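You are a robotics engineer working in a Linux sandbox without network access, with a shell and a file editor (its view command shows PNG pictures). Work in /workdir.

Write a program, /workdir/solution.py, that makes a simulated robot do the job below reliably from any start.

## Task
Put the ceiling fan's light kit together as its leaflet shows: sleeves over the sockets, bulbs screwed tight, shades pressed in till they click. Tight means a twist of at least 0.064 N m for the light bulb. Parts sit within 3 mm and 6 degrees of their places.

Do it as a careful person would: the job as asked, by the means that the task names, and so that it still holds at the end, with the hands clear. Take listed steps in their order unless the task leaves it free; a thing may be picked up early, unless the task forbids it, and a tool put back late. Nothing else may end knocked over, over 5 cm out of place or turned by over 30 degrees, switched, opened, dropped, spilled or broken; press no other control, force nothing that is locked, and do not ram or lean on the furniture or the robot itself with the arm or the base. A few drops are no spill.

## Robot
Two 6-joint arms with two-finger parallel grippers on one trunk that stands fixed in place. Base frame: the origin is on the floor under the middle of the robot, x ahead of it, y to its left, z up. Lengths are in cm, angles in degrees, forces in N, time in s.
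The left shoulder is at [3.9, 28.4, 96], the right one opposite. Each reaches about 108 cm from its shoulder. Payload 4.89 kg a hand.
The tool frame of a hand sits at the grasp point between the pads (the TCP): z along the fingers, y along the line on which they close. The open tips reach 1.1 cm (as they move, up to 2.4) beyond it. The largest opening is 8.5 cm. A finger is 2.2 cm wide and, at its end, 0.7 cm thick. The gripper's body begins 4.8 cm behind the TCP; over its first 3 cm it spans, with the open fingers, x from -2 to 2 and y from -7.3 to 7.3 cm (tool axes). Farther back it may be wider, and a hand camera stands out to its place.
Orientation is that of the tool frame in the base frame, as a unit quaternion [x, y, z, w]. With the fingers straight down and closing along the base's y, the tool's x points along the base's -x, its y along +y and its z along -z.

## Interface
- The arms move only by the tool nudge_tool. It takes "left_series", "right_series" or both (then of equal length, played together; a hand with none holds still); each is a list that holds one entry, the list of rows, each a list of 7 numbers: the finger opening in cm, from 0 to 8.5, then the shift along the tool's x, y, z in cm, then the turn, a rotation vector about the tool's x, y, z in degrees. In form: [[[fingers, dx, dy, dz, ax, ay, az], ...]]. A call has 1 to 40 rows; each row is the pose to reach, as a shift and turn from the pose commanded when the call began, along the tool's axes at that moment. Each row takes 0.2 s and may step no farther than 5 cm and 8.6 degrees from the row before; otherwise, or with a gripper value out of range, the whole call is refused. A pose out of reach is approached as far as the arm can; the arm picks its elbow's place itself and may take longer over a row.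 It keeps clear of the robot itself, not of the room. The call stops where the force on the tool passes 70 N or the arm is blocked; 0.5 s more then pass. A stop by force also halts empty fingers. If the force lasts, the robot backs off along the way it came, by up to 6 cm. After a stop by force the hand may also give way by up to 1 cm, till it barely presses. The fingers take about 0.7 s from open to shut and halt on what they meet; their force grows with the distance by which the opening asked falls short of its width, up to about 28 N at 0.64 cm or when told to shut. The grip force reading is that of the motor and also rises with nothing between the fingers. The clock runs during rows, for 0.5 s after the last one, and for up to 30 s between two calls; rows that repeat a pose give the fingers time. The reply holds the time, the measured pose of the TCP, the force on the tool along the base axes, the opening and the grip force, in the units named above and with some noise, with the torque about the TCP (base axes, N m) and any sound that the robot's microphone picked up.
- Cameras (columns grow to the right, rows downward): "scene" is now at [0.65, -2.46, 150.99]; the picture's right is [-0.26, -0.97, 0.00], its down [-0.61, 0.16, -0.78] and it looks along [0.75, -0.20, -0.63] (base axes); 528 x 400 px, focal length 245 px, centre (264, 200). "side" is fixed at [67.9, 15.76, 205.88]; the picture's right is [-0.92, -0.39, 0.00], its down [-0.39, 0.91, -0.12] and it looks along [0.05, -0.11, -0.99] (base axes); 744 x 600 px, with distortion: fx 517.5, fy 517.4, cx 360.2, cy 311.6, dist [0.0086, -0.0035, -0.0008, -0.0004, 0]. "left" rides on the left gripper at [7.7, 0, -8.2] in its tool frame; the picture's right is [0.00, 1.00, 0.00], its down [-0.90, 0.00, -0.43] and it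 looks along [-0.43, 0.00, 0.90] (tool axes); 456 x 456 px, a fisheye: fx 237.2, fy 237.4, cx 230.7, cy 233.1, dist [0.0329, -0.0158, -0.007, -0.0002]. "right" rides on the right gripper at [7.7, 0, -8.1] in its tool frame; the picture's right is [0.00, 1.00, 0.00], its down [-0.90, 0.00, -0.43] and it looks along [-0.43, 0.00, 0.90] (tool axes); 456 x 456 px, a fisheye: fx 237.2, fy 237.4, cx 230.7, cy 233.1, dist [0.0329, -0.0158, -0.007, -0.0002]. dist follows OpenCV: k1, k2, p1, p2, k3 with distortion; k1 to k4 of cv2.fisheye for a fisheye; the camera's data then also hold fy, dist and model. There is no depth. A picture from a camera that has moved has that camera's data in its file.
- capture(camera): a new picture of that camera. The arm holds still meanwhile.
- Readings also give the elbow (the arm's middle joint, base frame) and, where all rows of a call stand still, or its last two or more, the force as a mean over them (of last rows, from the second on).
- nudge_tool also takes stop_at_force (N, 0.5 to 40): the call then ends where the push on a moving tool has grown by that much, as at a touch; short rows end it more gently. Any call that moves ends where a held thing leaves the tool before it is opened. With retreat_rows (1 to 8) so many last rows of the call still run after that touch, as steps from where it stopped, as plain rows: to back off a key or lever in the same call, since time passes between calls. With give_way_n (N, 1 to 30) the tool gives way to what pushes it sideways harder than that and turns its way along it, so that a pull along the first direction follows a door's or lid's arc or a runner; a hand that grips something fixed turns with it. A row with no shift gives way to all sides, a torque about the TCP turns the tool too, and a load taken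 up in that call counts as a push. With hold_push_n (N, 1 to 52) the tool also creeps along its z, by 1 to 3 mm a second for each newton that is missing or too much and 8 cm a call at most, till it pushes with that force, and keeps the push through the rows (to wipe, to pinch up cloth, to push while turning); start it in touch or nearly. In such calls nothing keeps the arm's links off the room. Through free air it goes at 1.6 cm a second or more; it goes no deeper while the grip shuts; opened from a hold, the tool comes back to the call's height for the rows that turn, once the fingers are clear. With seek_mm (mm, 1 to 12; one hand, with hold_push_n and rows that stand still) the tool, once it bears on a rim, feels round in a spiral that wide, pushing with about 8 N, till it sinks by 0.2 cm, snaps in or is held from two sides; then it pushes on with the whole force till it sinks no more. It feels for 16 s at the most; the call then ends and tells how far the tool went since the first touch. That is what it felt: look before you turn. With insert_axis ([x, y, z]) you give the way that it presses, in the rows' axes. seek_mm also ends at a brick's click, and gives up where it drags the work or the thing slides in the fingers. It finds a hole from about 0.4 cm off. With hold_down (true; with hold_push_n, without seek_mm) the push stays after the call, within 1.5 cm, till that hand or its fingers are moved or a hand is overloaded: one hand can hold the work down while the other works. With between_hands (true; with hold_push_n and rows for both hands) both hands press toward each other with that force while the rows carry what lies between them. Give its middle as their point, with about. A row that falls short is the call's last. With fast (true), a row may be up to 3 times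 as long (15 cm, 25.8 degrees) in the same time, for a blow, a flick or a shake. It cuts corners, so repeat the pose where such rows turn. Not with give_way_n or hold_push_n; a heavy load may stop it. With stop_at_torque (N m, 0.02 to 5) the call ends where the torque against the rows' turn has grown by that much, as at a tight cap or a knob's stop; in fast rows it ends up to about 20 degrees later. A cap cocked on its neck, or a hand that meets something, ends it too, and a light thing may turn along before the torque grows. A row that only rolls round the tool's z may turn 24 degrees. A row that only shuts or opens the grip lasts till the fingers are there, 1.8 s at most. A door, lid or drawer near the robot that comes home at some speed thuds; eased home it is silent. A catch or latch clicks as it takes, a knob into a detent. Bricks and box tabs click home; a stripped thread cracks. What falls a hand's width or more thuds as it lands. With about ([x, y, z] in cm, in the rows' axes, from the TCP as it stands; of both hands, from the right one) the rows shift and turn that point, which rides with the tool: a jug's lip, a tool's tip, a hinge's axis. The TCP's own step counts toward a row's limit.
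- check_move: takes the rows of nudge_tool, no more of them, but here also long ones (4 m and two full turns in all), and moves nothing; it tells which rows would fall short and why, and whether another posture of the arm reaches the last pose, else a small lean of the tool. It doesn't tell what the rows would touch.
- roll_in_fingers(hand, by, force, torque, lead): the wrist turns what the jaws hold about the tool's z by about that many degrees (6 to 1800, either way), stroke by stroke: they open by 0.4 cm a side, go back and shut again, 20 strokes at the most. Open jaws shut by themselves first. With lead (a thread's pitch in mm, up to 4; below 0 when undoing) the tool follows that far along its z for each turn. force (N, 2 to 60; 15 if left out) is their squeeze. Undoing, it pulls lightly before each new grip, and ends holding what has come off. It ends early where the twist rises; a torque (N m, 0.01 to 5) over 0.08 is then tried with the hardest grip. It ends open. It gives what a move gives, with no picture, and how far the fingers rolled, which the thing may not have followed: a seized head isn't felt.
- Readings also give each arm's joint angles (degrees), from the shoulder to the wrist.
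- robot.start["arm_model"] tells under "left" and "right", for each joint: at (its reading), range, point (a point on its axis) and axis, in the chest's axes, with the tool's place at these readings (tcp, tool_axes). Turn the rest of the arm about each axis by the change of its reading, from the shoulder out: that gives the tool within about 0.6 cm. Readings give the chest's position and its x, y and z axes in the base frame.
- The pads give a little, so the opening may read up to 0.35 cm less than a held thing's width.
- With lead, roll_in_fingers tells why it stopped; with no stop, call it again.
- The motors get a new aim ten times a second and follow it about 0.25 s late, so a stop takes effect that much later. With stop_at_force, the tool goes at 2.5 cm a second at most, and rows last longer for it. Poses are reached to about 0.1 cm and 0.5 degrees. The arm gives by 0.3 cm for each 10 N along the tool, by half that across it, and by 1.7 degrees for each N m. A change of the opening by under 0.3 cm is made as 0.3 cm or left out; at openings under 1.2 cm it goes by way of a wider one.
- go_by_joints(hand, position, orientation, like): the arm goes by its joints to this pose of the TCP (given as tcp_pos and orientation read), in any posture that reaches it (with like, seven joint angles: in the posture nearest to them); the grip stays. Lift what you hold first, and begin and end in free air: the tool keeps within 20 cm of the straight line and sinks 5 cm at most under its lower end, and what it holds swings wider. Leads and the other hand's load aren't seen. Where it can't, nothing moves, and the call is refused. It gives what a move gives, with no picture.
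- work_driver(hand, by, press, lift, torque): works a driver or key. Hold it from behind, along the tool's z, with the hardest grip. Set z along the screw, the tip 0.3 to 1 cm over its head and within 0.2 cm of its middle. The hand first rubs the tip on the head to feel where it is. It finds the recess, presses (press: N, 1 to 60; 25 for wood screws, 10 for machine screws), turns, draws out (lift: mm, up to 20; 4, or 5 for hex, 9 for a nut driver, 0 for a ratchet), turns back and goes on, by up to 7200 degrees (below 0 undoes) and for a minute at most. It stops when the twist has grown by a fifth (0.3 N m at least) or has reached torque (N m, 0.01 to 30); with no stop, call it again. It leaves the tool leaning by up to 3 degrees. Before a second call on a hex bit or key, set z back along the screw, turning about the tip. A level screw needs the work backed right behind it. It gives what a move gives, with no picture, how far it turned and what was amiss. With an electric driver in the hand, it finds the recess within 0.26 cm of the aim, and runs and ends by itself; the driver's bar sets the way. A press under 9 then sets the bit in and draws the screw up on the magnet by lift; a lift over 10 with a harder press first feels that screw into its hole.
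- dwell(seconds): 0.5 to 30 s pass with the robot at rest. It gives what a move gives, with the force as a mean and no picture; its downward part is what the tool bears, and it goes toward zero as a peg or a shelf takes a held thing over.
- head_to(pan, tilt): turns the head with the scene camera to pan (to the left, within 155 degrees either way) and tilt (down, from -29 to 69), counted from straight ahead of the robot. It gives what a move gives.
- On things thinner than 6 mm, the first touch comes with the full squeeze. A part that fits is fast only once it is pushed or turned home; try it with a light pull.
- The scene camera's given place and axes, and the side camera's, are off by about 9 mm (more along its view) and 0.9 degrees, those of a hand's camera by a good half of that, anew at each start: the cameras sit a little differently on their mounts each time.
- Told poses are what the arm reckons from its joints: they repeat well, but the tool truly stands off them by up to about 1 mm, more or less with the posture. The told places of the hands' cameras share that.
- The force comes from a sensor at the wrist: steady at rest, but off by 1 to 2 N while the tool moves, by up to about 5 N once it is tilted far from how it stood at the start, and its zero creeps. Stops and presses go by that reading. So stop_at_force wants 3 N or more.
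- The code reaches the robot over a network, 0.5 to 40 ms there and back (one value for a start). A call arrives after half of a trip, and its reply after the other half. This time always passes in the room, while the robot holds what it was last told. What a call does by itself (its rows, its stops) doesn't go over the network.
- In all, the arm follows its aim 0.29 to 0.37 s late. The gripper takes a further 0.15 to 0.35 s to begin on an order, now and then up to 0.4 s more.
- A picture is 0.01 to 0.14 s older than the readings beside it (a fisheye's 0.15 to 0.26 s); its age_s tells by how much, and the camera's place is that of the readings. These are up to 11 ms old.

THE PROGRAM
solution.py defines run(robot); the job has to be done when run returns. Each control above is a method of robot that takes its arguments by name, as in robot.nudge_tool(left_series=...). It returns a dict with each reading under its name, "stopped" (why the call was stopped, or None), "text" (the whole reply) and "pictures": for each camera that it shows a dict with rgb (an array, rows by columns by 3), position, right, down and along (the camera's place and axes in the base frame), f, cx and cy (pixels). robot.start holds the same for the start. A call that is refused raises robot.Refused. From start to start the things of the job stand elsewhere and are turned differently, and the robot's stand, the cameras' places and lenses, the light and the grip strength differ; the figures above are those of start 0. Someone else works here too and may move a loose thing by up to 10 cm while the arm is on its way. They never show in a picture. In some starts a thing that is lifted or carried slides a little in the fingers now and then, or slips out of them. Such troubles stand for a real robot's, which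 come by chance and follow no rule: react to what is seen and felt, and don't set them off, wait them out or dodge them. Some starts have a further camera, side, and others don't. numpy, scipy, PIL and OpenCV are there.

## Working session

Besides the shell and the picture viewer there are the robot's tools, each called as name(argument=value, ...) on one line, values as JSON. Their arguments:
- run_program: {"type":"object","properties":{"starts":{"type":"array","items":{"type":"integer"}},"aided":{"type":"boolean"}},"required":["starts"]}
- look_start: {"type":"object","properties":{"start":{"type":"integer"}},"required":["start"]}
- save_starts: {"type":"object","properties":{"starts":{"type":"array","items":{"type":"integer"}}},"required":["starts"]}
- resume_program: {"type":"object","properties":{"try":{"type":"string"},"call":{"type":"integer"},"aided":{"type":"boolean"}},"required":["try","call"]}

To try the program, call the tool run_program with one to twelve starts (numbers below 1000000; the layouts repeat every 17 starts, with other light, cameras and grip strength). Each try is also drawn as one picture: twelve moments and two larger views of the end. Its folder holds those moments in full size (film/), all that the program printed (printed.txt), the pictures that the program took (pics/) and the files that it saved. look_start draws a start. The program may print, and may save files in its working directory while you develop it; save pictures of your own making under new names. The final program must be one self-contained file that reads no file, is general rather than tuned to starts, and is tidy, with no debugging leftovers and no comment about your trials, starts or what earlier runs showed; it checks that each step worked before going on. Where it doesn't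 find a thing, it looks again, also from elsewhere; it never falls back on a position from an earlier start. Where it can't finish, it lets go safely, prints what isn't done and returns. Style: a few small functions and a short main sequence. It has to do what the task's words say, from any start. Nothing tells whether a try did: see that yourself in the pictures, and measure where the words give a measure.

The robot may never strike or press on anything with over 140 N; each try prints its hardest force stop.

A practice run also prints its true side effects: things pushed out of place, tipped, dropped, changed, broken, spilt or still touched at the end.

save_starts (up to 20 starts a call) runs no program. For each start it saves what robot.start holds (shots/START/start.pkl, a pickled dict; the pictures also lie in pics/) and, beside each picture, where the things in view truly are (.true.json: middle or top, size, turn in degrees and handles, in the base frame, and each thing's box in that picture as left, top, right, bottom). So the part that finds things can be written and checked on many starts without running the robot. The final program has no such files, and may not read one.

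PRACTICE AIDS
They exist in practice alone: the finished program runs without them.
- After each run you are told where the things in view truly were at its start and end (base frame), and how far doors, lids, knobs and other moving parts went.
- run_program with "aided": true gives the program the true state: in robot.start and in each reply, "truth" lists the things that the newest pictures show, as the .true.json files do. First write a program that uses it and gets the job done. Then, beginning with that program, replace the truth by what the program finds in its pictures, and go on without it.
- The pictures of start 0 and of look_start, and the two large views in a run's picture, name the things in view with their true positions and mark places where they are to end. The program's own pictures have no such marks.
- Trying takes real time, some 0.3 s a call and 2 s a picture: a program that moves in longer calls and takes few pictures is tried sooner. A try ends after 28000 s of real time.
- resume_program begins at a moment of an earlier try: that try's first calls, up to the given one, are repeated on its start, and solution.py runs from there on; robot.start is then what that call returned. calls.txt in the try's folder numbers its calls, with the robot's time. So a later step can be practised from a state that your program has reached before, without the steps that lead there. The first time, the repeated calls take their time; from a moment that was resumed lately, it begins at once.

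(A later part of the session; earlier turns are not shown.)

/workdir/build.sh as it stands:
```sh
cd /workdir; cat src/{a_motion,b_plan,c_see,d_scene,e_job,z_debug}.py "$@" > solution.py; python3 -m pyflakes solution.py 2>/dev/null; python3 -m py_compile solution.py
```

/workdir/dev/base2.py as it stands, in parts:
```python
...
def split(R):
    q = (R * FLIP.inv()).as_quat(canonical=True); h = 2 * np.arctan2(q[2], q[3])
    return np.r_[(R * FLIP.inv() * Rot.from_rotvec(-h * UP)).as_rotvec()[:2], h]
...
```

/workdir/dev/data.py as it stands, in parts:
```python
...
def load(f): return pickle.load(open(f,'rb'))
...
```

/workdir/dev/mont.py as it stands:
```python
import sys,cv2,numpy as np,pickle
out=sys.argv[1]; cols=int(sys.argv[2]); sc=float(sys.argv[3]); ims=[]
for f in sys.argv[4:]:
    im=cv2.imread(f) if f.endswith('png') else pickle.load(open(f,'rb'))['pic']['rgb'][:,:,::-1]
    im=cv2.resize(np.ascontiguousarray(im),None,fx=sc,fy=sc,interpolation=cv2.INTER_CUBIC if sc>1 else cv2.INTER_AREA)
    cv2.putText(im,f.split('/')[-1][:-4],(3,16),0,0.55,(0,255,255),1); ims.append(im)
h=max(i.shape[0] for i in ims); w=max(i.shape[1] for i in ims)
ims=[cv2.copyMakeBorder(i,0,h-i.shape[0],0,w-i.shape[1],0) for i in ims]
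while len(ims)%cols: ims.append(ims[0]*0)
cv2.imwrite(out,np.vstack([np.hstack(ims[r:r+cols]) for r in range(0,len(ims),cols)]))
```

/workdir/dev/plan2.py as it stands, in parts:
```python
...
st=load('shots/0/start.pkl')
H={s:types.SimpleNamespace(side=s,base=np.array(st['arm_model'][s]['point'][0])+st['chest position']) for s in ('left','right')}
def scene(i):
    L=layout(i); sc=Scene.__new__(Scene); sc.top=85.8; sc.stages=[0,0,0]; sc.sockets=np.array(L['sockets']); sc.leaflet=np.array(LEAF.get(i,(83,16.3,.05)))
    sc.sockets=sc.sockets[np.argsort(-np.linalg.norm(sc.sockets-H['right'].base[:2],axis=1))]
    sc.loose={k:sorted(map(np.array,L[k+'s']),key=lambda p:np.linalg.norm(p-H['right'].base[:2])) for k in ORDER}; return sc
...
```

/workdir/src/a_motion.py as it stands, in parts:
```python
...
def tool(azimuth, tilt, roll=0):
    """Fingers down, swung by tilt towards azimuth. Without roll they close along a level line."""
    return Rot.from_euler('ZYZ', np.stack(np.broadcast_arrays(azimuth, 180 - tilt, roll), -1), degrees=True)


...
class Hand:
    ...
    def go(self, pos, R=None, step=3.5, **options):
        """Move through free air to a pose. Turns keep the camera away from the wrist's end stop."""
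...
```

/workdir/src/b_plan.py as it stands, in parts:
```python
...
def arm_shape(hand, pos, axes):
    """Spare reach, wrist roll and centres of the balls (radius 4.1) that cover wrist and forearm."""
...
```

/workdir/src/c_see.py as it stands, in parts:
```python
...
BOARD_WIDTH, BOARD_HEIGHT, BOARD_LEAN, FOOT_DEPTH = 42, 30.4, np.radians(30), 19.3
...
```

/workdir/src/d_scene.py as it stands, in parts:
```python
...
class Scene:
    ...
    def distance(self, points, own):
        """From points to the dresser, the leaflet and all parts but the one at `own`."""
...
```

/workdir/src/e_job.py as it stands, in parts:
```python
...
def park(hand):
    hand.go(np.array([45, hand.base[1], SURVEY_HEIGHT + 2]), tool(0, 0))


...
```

View /workdir/start0/pics/000_side.png

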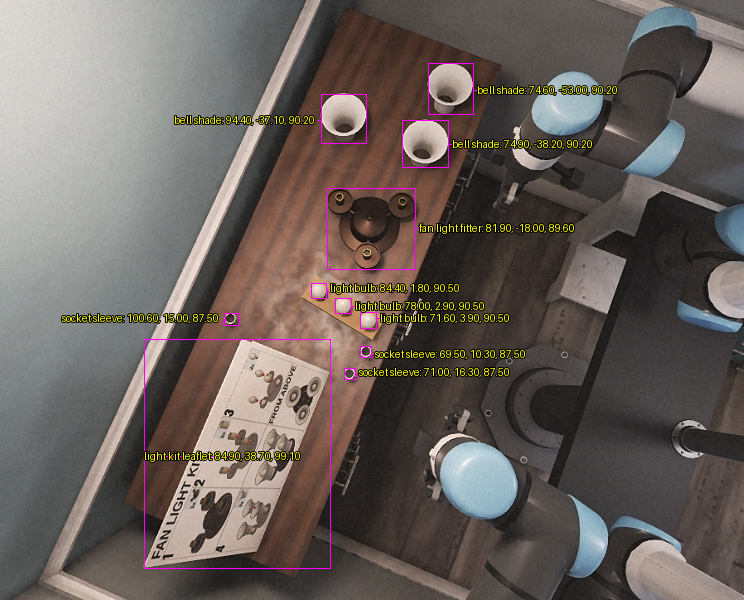

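```bash
cd /workdir && python3 - <<'E'
import pickle,glob
last=None
for f in sorted(glob.glob('runs/025_start17/*.pkl')):
    d=pickle.load(open(f,'rb'))
    for t in d['truth'] or []:
        if 'leaflet' in t['name']:
            s=(tuple(t['centre']),t.get('turn'))
            if s!=last: print(f,s, {k:v for k,v in t.items() if k not in('centre',)})
            last=s
    if int(f.split('/')[-1][:3])<110: print('  ',f.split('/')[-1], any('leaflet' in t['name'] for t in d['truth'] or []))
E
grep -v "^   " runs/025_start17/log.txt | sed -n 30,110p | cut -c1-200
```

```text
   004_sweep.pkl False
   006_sweep.pkl False
   008_sweep.pkl False
   010_sweep.pkl False
   012_sweep.pkl False
   014_sweep.pkl False
   016_.pkl False
   018_.pkl False
   020_.pkl False
   022_.pkl False
   024_.pkl False
   026_.pkl False
   028_.pkl False
runs/025_start17/030_fetch_and_put_on_take.pkl ((84.9, 38.7, 99.1), None) {'name': 'light kit leaflet', 'size': [42.0, 19.3, 26.5], 'yaw': -90.0, 'tilt': 0, 'foot_top_z': [85.8, 112.3]}
   030_fetch_and_put_on_take.pkl True
   032_fetch_and_put_on_take.pkl True
   038_fetch_and_put_on_put_on.pkl False
   047_check_sleeve_look_down_at.pkl False
   049_fetch_and_put_on_take.pkl True
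   051_fetch_and_put_on_take.pkl True
   057_fetch_and_put_on_put_on.pkl False
   066_check_sleeve_look_down_at.pkl False
   074_hand_over_take.pkl True
runs/025_start17/094_fetch_and_put_on_take.pkl ((86.4, 38.7, 99.1), None) {'name': 'light kit leaflet', 'size': [42.0, 19.3, 26.5], 'yaw': -87.0, 'tilt': 0, 'foot_top_z': [85.8, 112.3]}
   094_fetch_and_put_on_take.pkl True
   096_fetch_and_put_on_take.pkl True
   102_fetch_and_put_on_put_on.pkl False
>> shade (([94.25 -37.25], 0.77), ([74.50 -53.25], 0.71), ([74.75 -38.25], 0.71), ([97.00 32.75], 0.16), ([82.00 28.75], 0.15), ([74.00 0.25], 0.13), ([85.75 15.00], 0.11), ([80.00 1.00], 0.10))
>> bulb (([84.25 1.75], 0.62), ([77.75 2.75], 0.61), ([71.50 3.75], 0.58), ([71.00 -56.50], 0.22), ([78.75 -55.25], 0.21), ([99.25 -37.75], 0.21), ([78.50 -41.00], 0.20), ([76.00 -57.50], 0.19))
>> sleeve (([69.25 10.25], 0.55), ([71.00 16.00], 0.45), ([100.25 14.75], 0.28), ([62.50 31.75], 0.13), ([62.50 29.75], 0.11), ([62.50 27.50], 0.10), ([60.50 31.75], 0.10), ([60.50 29.75], 0.08))
>> leaflet [75.23 17.70 0.01] 0.76
>> chosen sleeve 0 1.30 0 [69.33 10.17]
29 t64 r take/hover/go [69.37 10.14 101.71] zyz [-26 180  26] F [-0.1 -0.8  0. ] tw -0.01 w 4.0 
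30 picture 030_fetch_and_put_on_take
>> refind sleeve [69.33 10.17] [-0.01 0.03] 0.87
31 t66 r fetch_and_put_on/take/go [69.33 10.24 92.89] zyz [-180  180 -127] F [-0.5 -0.5  0.3] tw -0.01 w 4.0 
32 picture 032_fetch_and_put_on_take
>> refind sleeve [69.32 10.20] [-0.03 0.04] 0.76
33 t69 r fetch_and_put_on/take/go [69.35 10.25 89.84] zyz [ 64 180 116] F [-0.3  0.   0.5] tw -0.01 w 4.0 
34 t71 r take/grip/shift [69.35 10.25 89.84] zyz [ 64 180 116] F [-0.3 -0.4  0.6] tw -0.01 w 2.44 
35 t73 r fetch_and_put_on/take/go [69.32 10.14 92.85] zyz [ 64 180 116] F [-0.3 -0.3 -0.3] tw 0.01 w 2.44 
36 t75 r put_on/hover/go [69.33 10.15 101.73] zyz [ 64 180 116] F [ 0.  -0.2 -0.2] tw 0.01 w 2.44 
37 t78 r put_on/hover/go [87.94 -19.30 101.86] zyz [-101  180 -116] F [-0.8  0.   0.2] tw 0.00 w 2.44 
38 picture 038_fetch_and_put_on_put_on
>> fitter [-0.01 0.03 -0.02] 2.75 3.00
39 t80 r fetch_and_put_on/put_on/go [87.92 -19.30 100.93] zyz [ 98 180  82] F [-0.1 -0.6  0.8] tw -0.02 w 2.44 
40 t82 r fetch_and_put_on/put_on/go [87.87 -19.37 98.65] zyz [ 98 180  82] F [-0.1 -0.4  0.4] tw -0.00 w 2.44 
41 t84 r put_on/lower/shift [87.87 -19.37 97.47] zyz [ 98 180  82] F [-0.7 -0.5  1.4] tw -0.01 w 2.44  the force on the tool changed by as much as was asked; the commanded pose now lies on the row's l
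42 t93 r put_on/lower/shift [88.05 -19.24 93.86] zyz [151 179 136] F [-0.2 -0.4  1.8] tw -0.01 w 2.44  it sank and bears again, or is held from two sides; the commanded pose is now the measured one
>> lowered 4.01 3.95 stopped in row 2 (right hand): it sank and bears again, or is held from two sides; the commanded pose is now the measured one
43 t94 r let_go/grip/shift [88.05 -19.24 93.85] zyz [151 179 136] F [-0.2 -0.3  1.2] tw -0.02 w 4.03 
44 t96 r put_on/let_go/go [88.03 -19.26 97.81] zyz [151 179 136] F [ 0.1 -0.5 -0.1] tw 0.01 w 4.03 
45 t98 r look_down_at/hover/go [86.05 -19.86 106.80] zyz [151 179 136] F [0.1 0.  0.1] tw 0.00 w 4.03 
46 t99 r look_down_at/hover/go [86.06 -19.85 106.71] zyz [151 179 136] F [0.  0.  0.1] tw -0.00 w 4.03 
47 picture 047_check_sleeve_look_down_at
>> fitter [0.00 -0.09 -0.03] 2.62 3.00
>> on socket 1 [-0.03 -0.01] 0.73
>> chosen sleeve 1 1.30 0 [70.89 16.07]
48 t103 r take/hover/go [69.66 15.00 101.71] zyz [ 15 180   0] F [-0.3 -0.7 -0.3] tw 0.01 w 4.03 
49 picture 049_fetch_and_put_on_take
>> refind sleeve [70.89 16.07] [0.00 0.03] 0.89
50 t106 r fetch_and_put_on/take/go [70.93 16.12 92.83] zyz [ 15 180   0] F [-0.4 -0.3  0.2] tw 0.00 w 4.03 
51 picture 051_fetch_and_put_on_take
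>> refind sleeve [70.89 16.10] [-0.02 -0.00] 0.56
52 t108 r fetch_and_put_on/take/go [70.90 16.09 89.88] zyz [ 98 180  82] F [-0.1 -0.6  0.2] tw -0.01 w 4.03 
53 t110 r take/grip/shift [70.89 16.09 89.89] zyz [ 98 180  82] F [-0.3 -0.8  0.1] tw -0.02 w 2.33 
54 t112 r fetch_and_put_on/take/go [70.86 16.08 92.81] zyz [ 98 180  82] F [-0.1 -0.3 -0.2] tw -0.01 w 2.33 
55 t114 r put_on/hover/go [69.64 15.07 101.78] zyz [ 15 180   0] F [ 0.2 -0.8 -0.7] tw 0.01 w 2.33 
56 t116 r put_on/hover/go [77.20 -10.04 101.80] zyz [-56 180 -71] F [-0.4  0.1  0.3] tw -0.02 w 2.33 
57 picture 057_fetch_and_put_on_put_on
>> fitter [0.06 0.07 0.04] 2.65 3.00
58 t118 r fetch_and_put_on/put_on/go [77.23 -9.93 100.87] zyz [-38 180 -52] F [ 0.1 -0.3  0.5] tw 0.00 w 2.33 
59 t120 r fetch_and_put_on/put_on/go [77.32 -9.97 98.66] zyz [-37 180 -53] F [-0.2 -0.1  0.4] tw -0.02 w 2.33 
60 t123 r put_on/lower/shift [77.30 -9.94 97.50] zyz [-37 180 -53] F [ 0.  -0.2  0.9] tw -0.02 w 2.33  the force on the tool changed by as much as was asked; the commanded pose now lies on the row's l
61 t127 r put_on/lower/shift [77.28 -9.91 95.88] zyz [169 180 154] F [ 0.1 -0.3  0.9] tw -0.01 w 2.33  it sank and bears again, or is held from two sides; the commanded pose is now the measured one
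>> lowered 6.03 3.95 stopped in row 2 (right hand): it sank and bears again, or is held from two sides; the commanded pose is now the measured one
62 t129 r let_go/grip/shift [77.28 -9.91 95.88] zyz [169 180 154] F [-0.7 -0.4  0.4] tw -0.01 w 4.03 
63 t130 r put_on/let_go/go [77.30 -9.91 99.87] zyz [169 180 154] F [ 0.1 -0.3 -0.2] tw -0.01 w 4.03 
64 t132 r look_down_at/hover/go [77.29 -9.91 106.76] zyz [169 180 154] F [-0.5 -0.3 -0.2] tw 0.01 w 4.03 
65 t133 r look_down_at/hover/go [77.30 -9.91 106.76] zyz [169 180 154] F [-0.2 -0.2 -0.2] tw -0.00 w 4.03 
66 picture 066_check_sleeve_look_down_at
>> fitter [-0.05 -0.07 0.05] 2.14 3.00
>> on socket 1 [0.00 -0.09] 0.52
>> chosen sleeve 2 -1.65 50 [100.37 14.85]
>> hand over 0.58 37.50 [96.48 9.04] 1.30
67 t139 r back_off/hover/go [77.30 -9.91 106.76] zyz [169 180 154] F [-0.2  0.  -0.1] tw 0.01 w 4.03 
68 t141 r back_off/hover/go [76.42 -10.40 116.96] zyz [169 180 154] F [-0.3 -0.3  0.1] tw -0.00 w 4.03 
69 t142 r back_off/hover/go [76.46 -10.24 116.98] zyz [169 180 154] F [-0.3 -0.8 -0.2] tw 0.02 w 4.03 
70 t146 r hand_over/park/go [44.98 -41.97 118.96] zyz [-45 180 -45] F [-0.5 -0.1  0.6] tw -0.02 w 4.03 
71 t150 l hand_over/hover/go [94.20 9.26 117.03] zyz [ 10 143   0] F [-0.5 -1.6  0.2] tw -0.03 w 8.51 
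72 t152 l hand_over/hover/go [95.39 8.83 101.74] zyz [ 10 143   0] F [-0.3 -1.7  0.6] tw -0.06 w 8.51 
73 t154 l take/hover/go [99.25 14.68 101.76] zyz [ 10 143   0] F [-0.4 -1.5  0.5] tw -0.03 w 4.03 
74 picture 074_hand_over_take
>> refind sleeve [100.37 14.85] [0.39 1.04] 0.86
75 t156 l hand_over/take/go [99.21 14.65 93.03] zyz [ 10 142   0] F [-0.6 -1.7  0.7] tw -0.05 w 4.03 
76 t159 l hand_over/take/go [99.30 14.63 90.05] zyz [ 10 142   0] F [-0.2 -1.8  0.7] tw -0.04 w 4.03 
77 t161 l take/grip/shift [99.30 14.63 90.07] zyz [ 10 142   0] F [-0.5 -1.6  0.6] tw -0.04 w 2.41 
78 t162 l hand_over/take/go [99.24 14.64 93.09] zyz [ 10 143   0] F [-0.5 -1.9 -0.3] tw -0.02 w 2.41 
79 t164 l set_down/hover/go [99.27 14.64 101.69] zyz [ 10 143   0] F [-0.1 -1.4 -0.1] tw -0.03 w 2.41 
80 t166 l set_down/hover/go [95.31 8.81 101.76] zyz [ 10 143   0] F [-0.6 -1.3  0.7] tw -0.01 w 2.41 
81 t168 l hand_over/set_down/go [95.39 8.90 92.51] zyz [ 10 142   0] F [-0.2 -1.3  0.9] tw -0.04 w 2.41 
82 t172 l set_down/lower/shift [95.37 8.89 90.07] zyz [ 10 142   0] F [-0.3 -1.5  1.6] tw -0.04 w 2.41  the force on the tool changed by as much as was asked; the commanded pose now lies on the row's 
>> lowered 0.02 0.00 stopped in row 16 (left hand): the force on the tool changed by as much as was asked; the commanded pose now lies on the row's line, as far along as the tool got
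83 t174 l let_go/grip/shift [95.37 8.89 90.07] zyz [ 10 142   0] F [-0.7 -1.7  0.9] tw -0.03 w 4.0 
84 t175 l set_down/let_go/go [92.93 8.44 93.19] zyz [ 10 142   0] F [-0.3 -1.5  0.5] tw -0.01 w 4.0 
85 t177 l let_go/grip/shift [92.93 8.44 93.19] zyz [ 10 142   0] F [-0.4 -1.4  0.3] tw -0.01 w 5.51 
86 t178 l back_off/let_go/go [90.55 7.98 96.38] zyz [ 10 142   0] F [-0.2 -1.7  0.2] tw -0.01 w 5.51 
87 t180 l back_off/hover/go [90.58 7.99 101.76] zyz [ 10 142   0] F [-0.5 -1.6  0.5] tw -0.02 w 5.51 
```

```bash
cd /workdir && python3 dev/mont.py /tmp/m.png 2 0.8 runs/025_start17/film/03_127s.png runs/025_start17/film/04_190s.png && cat dev/dry.py dev/plan2.py
```

```text
"""kinematic dry run: perfect moves, no pictures; checks code paths, reach and clearance along all paths"""
import sys,time; sys.path.insert(0,'dev')
from plan2 import *
import plan2
globals().update(build('a_motion.py','b_plan.py','c_see.py','d_scene.py','e_job.py'))
class Robot:
    def __init__(s):
        s.start=st; s.p={k:np.array(st[k+'_tcp_pos']) for k in H}; s.R={k:Rot.from_quat(st[k+'_orientation']) for k in H}; s.worst={}; s.t=0; s.turned=0; s.w=8.5
    def nudge_tool(s,**k):
        side='left' if 'left_series' in k else 'right'; rows=np.array(k[side+'_series'][0]); assert len(rows)<=40
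        d=np.diff(np.vstack([np.zeros(7),rows]),axis=0); assert np.linalg.norm(d[:,1:4],axis=1).max()<=5
        Q=Rot.from_rotvec(np.vstack([np.zeros(3),rows[:,4:]]),degrees=True); assert np.degrees((Q[:-1].inv()*Q[1:]).magnitude()).max()<=8.6
        ab=np.array(k.get('about',[0,0,0.])); R=s.R[side]*Q[1:]; P=s.p[side]+s.R[side].apply(rows[:,1:4]+ab)-R.apply(ab); s.t+=len(rows)*.2+.5
        fn=[f.name for f in __import__('traceback').extract_stack()]; out={}; text=''; stopped=None; tw=0
        if 'lower' in fn: P=P+0.8*UP*np.linspace(0,1,len(P))[:,None]
        if 'press' in fn and 'stop_at_force' in k: text='heard: snap'; P[:,2]+=0.6
        if 'stroke' in fn: s.turned+=np.linalg.norm(rows[-1,4:]); stopped='torque' if s.turned>1050 else None
        if 'creep' in fn: tw=-0.2
        if 'take' in fn: s.turned=0
        h=s.hands[side]; sc=s.scene; spare,roll,arm=arm_shape(h,P,R.as_matrix()); b=hand_shape(rows[-1,0]); g=P[:,None]+np.einsum('nij,kj->nki',R.as_matrix(),b[:,:3])
        tag=side[0]+':'+'/'.join([f for f in fn if f not in('play','go','shift','nudge_tool','<module>','install','fetch_and_put_on','run')][-2:])
        if sc:
            pts=[*sc.sockets,*sum(sc.loose.values(),[])]; tipp=P[P[:,2].argmin()]+R[int(P[:,2].argmin())].apply([0,3.8*('shade' in s.kind and rows[-1,0]<5),1.5]); own=min(pts,key=lambda q:np.linalg.norm(q-tipp[:2]))
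            if np.linalg.norm(own-tipp[:2])>3.5: own=np.zeros(2)
            for name,v in (('spare',spare.min()),('roll',(170-abs(roll).max())/10),('arm',(sc.distance(arm,own)-4.1).min()),('hand',(sc.distance(g,own)-b[:,3]).min()),('wall',104.5-(g[...,0]+b[:,3]).max())):
                if v<0.25: s.worst[name+' '+tag]=min(s.worst.get(name+' '+tag,9),round(float(v),1))
        s.p[side],s.R[side]=P[-1],R[-1]
        w={1.7:2.3,2.6:3.4,0:0.5}.get(rows[-1,0],rows[-1,0])
        return {side+'_tcp_pos':P[-1],side+'_orientation':R[-1].as_quat(),side+'_ft_force':[0,0,0],side+'_wrist_torque':R[-1].apply([0,0,tw]),side+'_finger_gap':w,'text':text,'stopped':stopped}
Hand.look=lambda s:None
NS['shade_sag']=lambda *a:0
plan2.Scene=Scene
Scene.refind=lambda s,v,k,p,*a:p; Scene.refind_fitter=lambda s,v:None; Scene.on_socket=lambda s,v,k,**o:s.sockets[k]
_r=Hand.read
def rd(s,r): s.reply=r; return _r(s,r)
Hand.read=rd
for i in map(int,sys.argv[1:]) if sys.argv[1:] else range(17):
    rb=Robot(); left,right=Hand(rb,'left'),Hand(rb,'right'); rb.hands=dict(left=left,right=right); rb.scene=None; rb.kind=''
    log=[]; NS['trace']=lambda *a: log.append(a) if a[0] in('chosen','screw','hand over') else 0
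    park(left); sc=scene(i); sc.hand=right; sc.surveys=0; rb.scene=sc; t=time.time(); sc.sweep()
    R=tool(120,0); right.go(within_reach(right,sc.at(sc.sockets.mean(0),RING)-R.apply([4.3,0,11.4]),R),R)
    for kind,socket in product(ORDER,range(3)): rb.kind=kind; install(left,right,sc,kind,socket)
    back_off(right,sc); park(right)
    print(i,f'{rb.t:.0f}s cpu {time.time()-t:.0f}',' '.join(f'{a[3]:.1f}@{a[4]}' if a[0]=='chosen' else f'[{a[1]}:{a[2]:.0f},{a[3]:.0f}]' if a[0]=='screw' else str(a) for a in log),rb.worst)
import sys,time; sys.path.insert(0,'dev')
from data import *
from lay import layout
globals().update(build('a_motion.py','b_plan.py','c_see.py','d_scene.py'))
LEAF={0:(75.24,17.6,.01),1:(83.3,17.06,.073),2:(84.06,16.47,.04),3:(85.6,16.67,0),4:(82.43,16.07,.094),5:(83.64,16.07,.11),6:(82.53,16.7,.02),7:(84.07,16.76,-.03),8:(77.17,16,0),9:(71.5,18.3,-.12),10:(76.46,18.3,-.08),11:(83.8,16.2,.017),12:(83,16.7,.07)}
st=load('shots/0/start.pkl')
H={s:types.SimpleNamespace(side=s,base=np.array(st['arm_model'][s]['point'][0])+st['chest position']) for s in ('left','right')}
def scene(i):
    L=layout(i); sc=Scene.__new__(Scene); sc.top=85.8; sc.stages=[0,0,0]; sc.sockets=np.array(L['sockets']); sc.leaflet=np.array(LEAF.get(i,(83,16.3,.05)))
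    sc.sockets=sc.sockets[np.argsort(-np.linalg.norm(sc.sockets-H['right'].base[:2],axis=1))]
    sc.loose={k:sorted(map(np.array,L[k+'s']),key=lambda p:np.linalg.norm(p-H['right'].base[:2])) for k in ORDER}; return sc
if __name__=='__main__':
  AZ=np.arange(-80,111,2.5)
  for i in range(17):
    sc=scene(i); out=[]
    while sc.loose['sleeve']:
        p=sc.loose['sleeve'][0]; best={}
        for s in H:
            r=np.array([room(H[s],sc,sc.at(p,2.8),tool(AZ,t),[0,0,1.3],4.0) for t in np.arange(0,56,2.5)]); k=np.unravel_index((r-0.01*np.arange(len(r))[:,None]).argmax(),r.shape)
            best[s]=f'{s[0]} {r[k]:.1f} az{AZ[k[1]]:.0f} t{k[0]*2.5:.0f}'
            if s=='left': continue
            if r[k]>1.0: best.pop('left')
        out.append(f'{p.round()} '+' '.join(best.values())); sc.loose['sleeve'].pop(0)
    print(i,' | '.join(out))
```

```bash
cd /workdir && cat > /tmp/x.py <<'E'


def run(robot):
    import PIL.Image
    left, right = Hand(robot, 'left'), Hand(robot, 'right')
    class S: pass
    def show(tag):
        r = robot.capture(camera='scene')
        T = [t for t in r['truth'] if 'leaflet' in t['name']]
        _, _, arm = arm_shape(left, left.pos, left.R.as_matrix())
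        leaf = np.array([75.25, 17.7, 85.8])
        local = (arm - leaf) @ Rot.from_euler('ZY', [0, BOARD_LEAN]).as_matrix()
        d = np.linalg.norm(local - np.clip(local, [-0.2, 0, 0], [0.2, BOARD_WIDTH, BOARD_HEIGHT]), axis=-1) - 4.1
        print(tag, left.pos, [(t['centre'], t['yaw']) for t in T], d.argmin(), d.min().round(2), r['left_joint angles'])
        PIL.Image.fromarray(r['pictures']['scene']['rgb']).save(f'v_{tag}.png')
    robot.head_to(pan=15, tilt=32)
    left.gap = 4.0
    R = tool(10, 37.5)
    show('a')
    for z in (98, 95, 93, 92, 91, 90.05):
        left.go(np.array([99.25, 14.65, z]), R, step=1); show(f'z{z}')
    for k, p in enumerate([(99.25, 14.65, 101.7), (95.35, 8.85, 101.7), (95.35, 8.85, 90.1), (92.93, 8.44, 93.19), (90.55, 7.98, 96.38), (90.55, 7.98, 101.7), (90.46, -4.06, 101.7), (87.57, -2.46, 117)]):
        left.go(np.array(p), R); show(f'p{k}')
    park(left); show('park')
E
bash build.sh /tmp/x.py; sed -n 70,76p runs/025_start17/calls.txt | cut -c1-150
```

```text
70 145.9 s nudge_tool
71 150.4 s nudge_tool
72 152.5 s nudge_tool
73 154.0 s nudge_tool
74 154.0 s capture
75 156.3 s nudge_tool
76 158.6 s nudge_tool
```

resume_program(try="025_start17", call=73, aided=true)

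```text
start 17: the program crashed; ended at 155 s after 2 calls; force stops 0; side effects: none; picture: runs/026_start17/film.png
truly, at the start (base frame, cm): fan light fitter middle [81.9, -18.0, 89.6], turned -102.0 degrees; socket sleeve middle [71.0, 16.3, 87.5], turned -15.0 degrees; socket sleeve middle [69.5, 10.3, 87.5], turned -11.0 degrees; socket sleeve middle [100.6, 15.0, 87.5], turned -28.0 degrees; light bulb middle [71.6, 3.9, 90.5], turned -9.0 degrees; bell shade middle [74.9, -38.2, 90.2], turned 5.0 degrees; light bulb middle [78.0, 2.9, 90.5], turned -9.0 degrees; bell shade middle [94.4, -37.1, 90.2], turned -7.0 degrees; light bulb middle [84.4, 1.8, 90.5], turned -9.0 degrees; bell shade middle [74.6, -53.0, 90.2], turned -26.0 degrees; light kit leaflet middle [84.9, 38.7, 99.1], turned -90.0 degrees; bulb holder middle [78.0, 2.9, 86.9], turned -99.0 degrees
truly, at the end (base frame, cm): fan light fitter middle [81.9, -18.0, 89.6], turned -102.0 degrees; socket sleeve middle [77.4, -9.9, 91.5], turned -14.0 degrees; socket sleeve middle [88.0, -19.3, 91.5], turned 56.0 degrees; socket sleeve middle [100.6, 15.0, 87.5], turned -28.0 degrees; light bulb middle [71.6, 3.9, 90.5], turned -9.0 degrees; bell shade middle [74.9, -38.2, 90.2], turned 5.0 degrees; light bulb middle [78.0, 2.9, 90.5], turned -9.0 degrees; bell shade middle [94.4, -37.1, 90.2], turned -7.0 degrees; light bulb middle [84.4, 1.8, 90.5], turned -9.0 degrees; bell shade middle [74.6, -53.0, 90.2], turned -26.0 degrees; bulb holder middle [78.0, 2.9, 86.9], turned -99.0 degrees; light kit leaflet middle [84.9, 38.7, 99.1], turned -90.0 degrees; hall chest first centre drawer middle [79.9, -3.0, 72.1], slid to 0.0 (shut 0.0, open 30.0); hall chest first left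 drawer middle [79.9, 39.0, 72.1], slid to 0.0 (shut 0.0, open 30.0)
truly, parts that move: hall chest first right drawer slides from 0 (shut) to 300 (open) mm: 0 at the start, 0 to 0 on the way, 0 at the end; hall chest first centre drawer slides from 0 (shut) to 300 (open) mm: 0 at the start, 0 to 0 on the way, 0 at the end; hall chest first left drawer slides from 0 (shut) to 300 (open) mm: 0 at the start, 0 to 0 on the way, 0 at the end; hall chest second centre drawer slides from 0 (shut) to 300 (open) mm: 0 at the start, 0 to 0 on the way, 0 at the end; hall chest second left drawer slides from 0 (shut) to 300 (open) mm: 0 at the start, 0 to 0 on the way, 0 at the end
Traceback (most recent call last):
  File "solution.py", line 867, in run
    show('a')
    ~~~~^^^^^
  File "solution.py", line 862, in show
    print(tag, left.pos, [(t['centre'], t['yaw']) for t in T], d.argmin(), d.min().round(2), r['left_joint angles'])
                                                                                             ~^^^^^^^^^^^^^^^^^^^^^
KeyError: 'left_joint angles'
```

```bash
cd /workdir && sed -i "s/, r\['left_joint angles'\])/)/" /tmp/x.py && bash build.sh /tmp/x.py
```

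```text
(no output)
```

resume_program(try="025_start17", call=73, aided=true)

```text
start 17: the program ran to its end; ended at 185 s after 32 calls; force stops 0; side effects: none; picture: runs/027_start17/film.png
truly, at the start (base frame, cm): fan light fitter middle [81.9, -18.0, 89.6], turned -102.0 degrees; socket sleeve middle [71.0, 16.3, 87.5], turned -15.0 degrees; socket sleeve middle [69.5, 10.3, 87.5], turned -11.0 degrees; socket sleeve middle [100.6, 15.0, 87.5], turned -28.0 degrees; light bulb middle [71.6, 3.9, 90.5], turned -9.0 degrees; bell shade middle [74.9, -38.2, 90.2], turned 5.0 degrees; light bulb middle [78.0, 2.9, 90.5], turned -9.0 degrees; bell shade middle [94.4, -37.1, 90.2], turned -7.0 degrees; light bulb middle [84.4, 1.8, 90.5], turned -9.0 degrees; bell shade middle [74.6, -53.0, 90.2], turned -26.0 degrees; light kit leaflet middle [84.9, 38.7, 99.1], turned -90.0 degrees; bulb holder middle [78.0, 2.9, 86.9], turned -99.0 degrees
truly, at the end (base frame, cm): fan light fitter middle [81.9, -18.0, 89.6], turned -102.0 degrees; socket sleeve middle [77.4, -9.9, 91.5], turned -14.0 degrees; socket sleeve middle [88.0, -19.3, 91.5], turned 56.0 degrees; socket sleeve middle [100.6, 15.0, 87.5], turned -28.0 degrees; light bulb middle [71.6, 3.9, 90.5], turned -9.0 degrees; bell shade middle [74.9, -38.2, 90.2], turned 5.0 degrees; light bulb middle [78.0, 2.9, 90.5], turned -9.0 degrees; bell shade middle [94.4, -37.1, 90.2], turned -7.0 degrees; light bulb middle [84.4, 1.8, 90.5], turned -9.0 degrees; bell shade middle [74.6, -53.0, 90.2], turned -26.0 degrees
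truly, parts that move: hall chest first centre drawer slides from 0 (shut) to 300 (open) mm: 0 at the start, 0 to 0 on the way, 0 at the end; hall chest first left drawer slides from 0 (shut) to 300 (open) mm: 0 at the start, 0 to 0 on the way, 0 at the end; hall chest second centre drawer slides from 0 (shut) to 300 (open) mm: 0 at the start, 0 to 0 on the way, 0 at the end
a [ 99.21  14.68 101.75] [([84.9, 38.7, 99.1], -90.0)] 2 4.11
z98 [99.23 14.61 97.97] [([84.9, 38.7, 99.1], -90.0)] 2 2.27
z95 [99.32 14.62 95.07] [([84.9, 38.7, 99.1], -90.0)] 2 1.49
z93 [99.19 14.67 92.95] [([85.0, 38.7, 99.1], -89.0)] 2 1.16
z92 [99.29 14.69 92.02] [([85.5, 38.6, 99.1], -88.0)] 2 1.19
z91 [99.23 14.64 90.98] [([85.8, 38.7, 99.1], -88.0)] 2 0.95
z90.05 [99.25 14.66 90.01] [([86.3, 38.6, 99.1], -87.0)] 9 0.6
p0 [ 99.29  14.64 101.74] [([86.3, 38.6, 99.1], -87.0)] 2 4.1
p1 [ 95.39   8.84 101.72] [([86.3, 38.6, 99.1], -87.0)] 9 8.82
p2 [95.39  8.83 90.05] [([86.3, 38.6, 99.1], -87.0)] 9 2.99
p3 [92.94  8.47 93.24] [([86.3, 38.6, 99.1], -87.0)] 9 6.56
p4 [90.57  7.99 96.37] [([86.3, 38.6, 99.1], -87.0)] 9 9.98
p5 [ 90.49   7.93 101.73] [([86.3, 38.6, 99.1], -87.0)] 9 12.72
p6 [ 90.42  -4.08 101.62] [([86.3, 38.6, 99.1], -87.0)] 9 12.81
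p7 [ 87.61  -2.35 116.99] [] 9 22.78
park [ 45.11  42.05 118.9 ] [] 2 48.53
```

```bash
cd /workdir && ls runs/027_start17 runs/027_start17/film; python3 - <<'E'
from PIL import Image
a=Image.open('runs/027_start17/v_z93.png'); b=Image.open('runs/027_start17/v_z90.05.png')
o=Image.new('RGB',(1400,700))
for k,i in enumerate((a,b)): o.paste(i.crop((130,60,410,340)).resize((700,700),Image.LANCZOS),(700*k,0))
o.save('/tmp/m.png')
E
```

```text
runs/027_start17:
calls.txt
film
film.png
log.txt
pics
printed.txt
solution.py
v_a.png
v_p0.png
v_p1.png
v_p2.png
v_p3.png
v_p4.png
v_p5.png
v_p6.png
v_p7.png
v_park.png
v_z90.05.png
v_z91.png
v_z92.png
v_z93.png
v_z95.png
v_z98.png

runs/027_start17/film:
00_153s.png
01_157s.png
02_159s.png
03_162s.png
04_164s.png
05_168s.png
06_169s.png
07_173s.png
08_175s.png
09_178s.png
10_180s.png
11_185s.png
```

View /tmp/m.png

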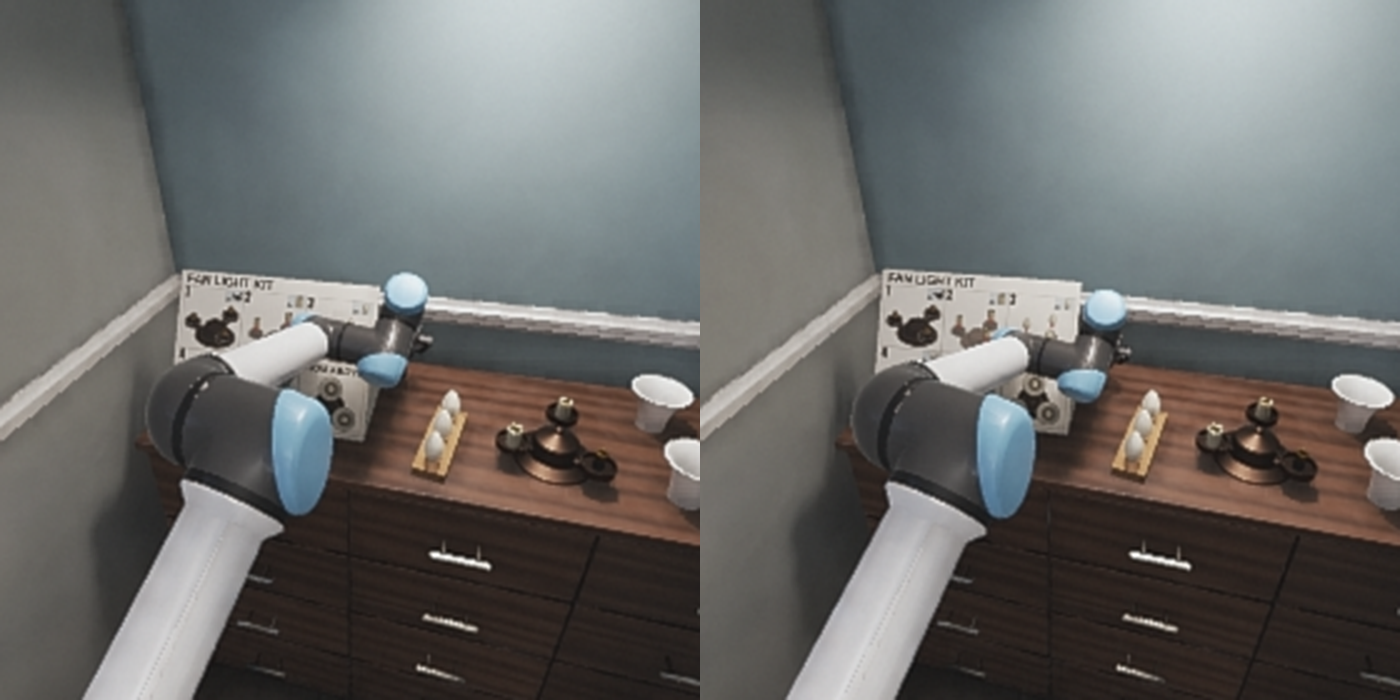

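```bash
cd /workdir && cat dev/data.py; python3 - <<'E'
import sys; sys.path.insert(0,'dev')
from plan2 import *
print([k for k in st.keys()])
for j in st['arm_model']['left']: print(j, st['arm_model']['left'][j])
sc=scene(0); p=np.array([100.4,14.9]); h=H['left']
R=tool(10,37.5)
for z in (93.3,90.05):
    sp,roll,arm=arm_shape(h,np.array([99.25,14.65,z]),R.as_matrix())
    print(sp,roll); print(np.c_[arm,sc.distance(arm,p)-4.1].round(1))
E
```

```text
import types,pickle,glob,sys,numpy as np,cv2,os
np.set_printoptions(precision=2,suppress=True,linewidth=200)
NS={'trace':lambda *a:None}
def build(*files):
    src=''.join(open('/workdir/src/'+f).read() for f in files); exec(compile(src,'sol','exec'),NS); return NS
RUNS=['runs/021_start9']+[f'runs/022_start{k}' for k in (1,2,3,4)]
def load(f): return pickle.load(open(f,'rb'))
def view(f,mount=None):
    d=load(f) if isinstance(f,str) else f
    v=NS['View'](d['pic'],types.SimpleNamespace(pos=np.array(d['p']),R=NS['Rot'].from_quat(d['q']),width=d['gap'],mount=np.zeros(6) if mount is None else mount)); v.d=d; return v
def sockets(T):
    for t in T:
        if t['name']=='fan light fitter':
            u=np.radians(t['yaw']+90+np.arange(3)*120); U=np.c_[np.cos(u),np.sin(u)]
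            return np.array(t['centre'][:2])-2.05*U[0]+8.2*U
def sheet(ims,cols,out='/tmp/m.png',sc=1):
    ims=[cv2.resize(np.ascontiguousarray(i),None,fx=sc,fy=sc,interpolation=cv2.INTER_CUBIC if sc>1 else cv2.INTER_AREA) for i in ims]
    while len(ims)%cols: ims.append(ims[0]*0)
    cv2.imwrite(out,np.vstack([np.hstack(ims[r:r+cols]) for r in range(0,len(ims),cols)])[:,:,::-1])
['stopped', 'text', 'time_s', 'left_tcp_pos', 'left_orientation', 'left_ft_force', 'left_wrist_torque', 'left_finger_gap', 'left_grip_force', 'left_joint angles', 'left_elbow', 'right_tcp_pos', 'right_orientation', 'right_ft_force', 'right_wrist_torque', 'right_finger_gap', 'right_grip_force', 'right_joint angles', 'right_elbow', 'chest position', 'chest axes', 'head pan, tilt', 'pictures', 'arm_model']
at [8.71, -0.68, 0.0, 83.66, 82.96, 89.97, 8.7]
range [[-170.0, 170.0], [-95.0, 112.0], [0.0, 0.0], [2.0, 164.0], [-66.0, 273.0], [-170.0, 170.0], [-175.0, 175.0]]
point [[6.0, 42.0, 0.0], [3.91, 28.36, 0.0], [3.91, 28.36, 0.0], [5.4, 41.38, 42.5], [43.86, 35.49, 47.29], [41.93, 22.94, 47.29], [51.81, 21.42, 37.28]]
axis [[0.0, 0.0, -1.0], [0.1515, 0.9885, 0.0], [0.0, 0.0, 0.0], [0.1515, 0.9885, 0.0], [-0.1515, -0.9885, 0.0], [0.9885, -0.1515, -0.0004], [0.0005, 0.0004, 1.0]]
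slides [False, False, False, False, False, False, False]
tcp [51.81, 21.41, 23.08]
tool_axes [[-1.0, 0.0002, 0.0005], [0.0002, 1.0, -0.0004], [-0.0005, -0.0004, -1.0]]
5.9140913747714166 -17.526888227774844
[[ 83.5  11.9 114.1   4.8]
 [ 85.3  12.2 111.7   2.7]
 [ 87.1  12.5 109.3   1.3]
 [ 80.8  12.9 109.6   4.3]
 [ 76.8  13.7 106.7   5.7]
 [ 75.2  14.1 105.5   6.3]
 [ 77.8  18.6 106.7   3.9]
 [ 78.6  22.6 106.7   3.2]
 [ 79.2  25.5 106.7   2.6]
 [ 79.8  28.1 106.7   2.1]
 [ 75.6  27.  107.7   6.2]
 [ 71.9  27.8 108.7   9.9]
 [ 66.4  29.1 110.2  15.5]
 [ 60.8  30.3 111.7  21. ]]
6.304015533240914 -17.526888227774844
[[ 83.5  11.9 110.8   3.7]
 [ 85.3  12.2 108.5   1.9]
 [ 87.1  12.5 106.1   1.1]
 [ 80.8  12.9 106.3   3. ]
 [ 76.8  13.7 103.4   4.2]
 [ 75.2  14.1 102.3   4.8]
 [ 77.8  18.6 103.4   2.3]
 [ 78.6  22.6 103.4   1.6]
 [ 79.2  25.5 103.4   1. ]
 [ 79.8  28.1 103.4   0.5]
 [ 75.7  27.  104.7   4.6]
 [ 72.1  27.8 105.9   8.4]
 [ 66.6  29.  107.7  14. ]
 [ 61.2  30.3 109.5  19.6]]
```

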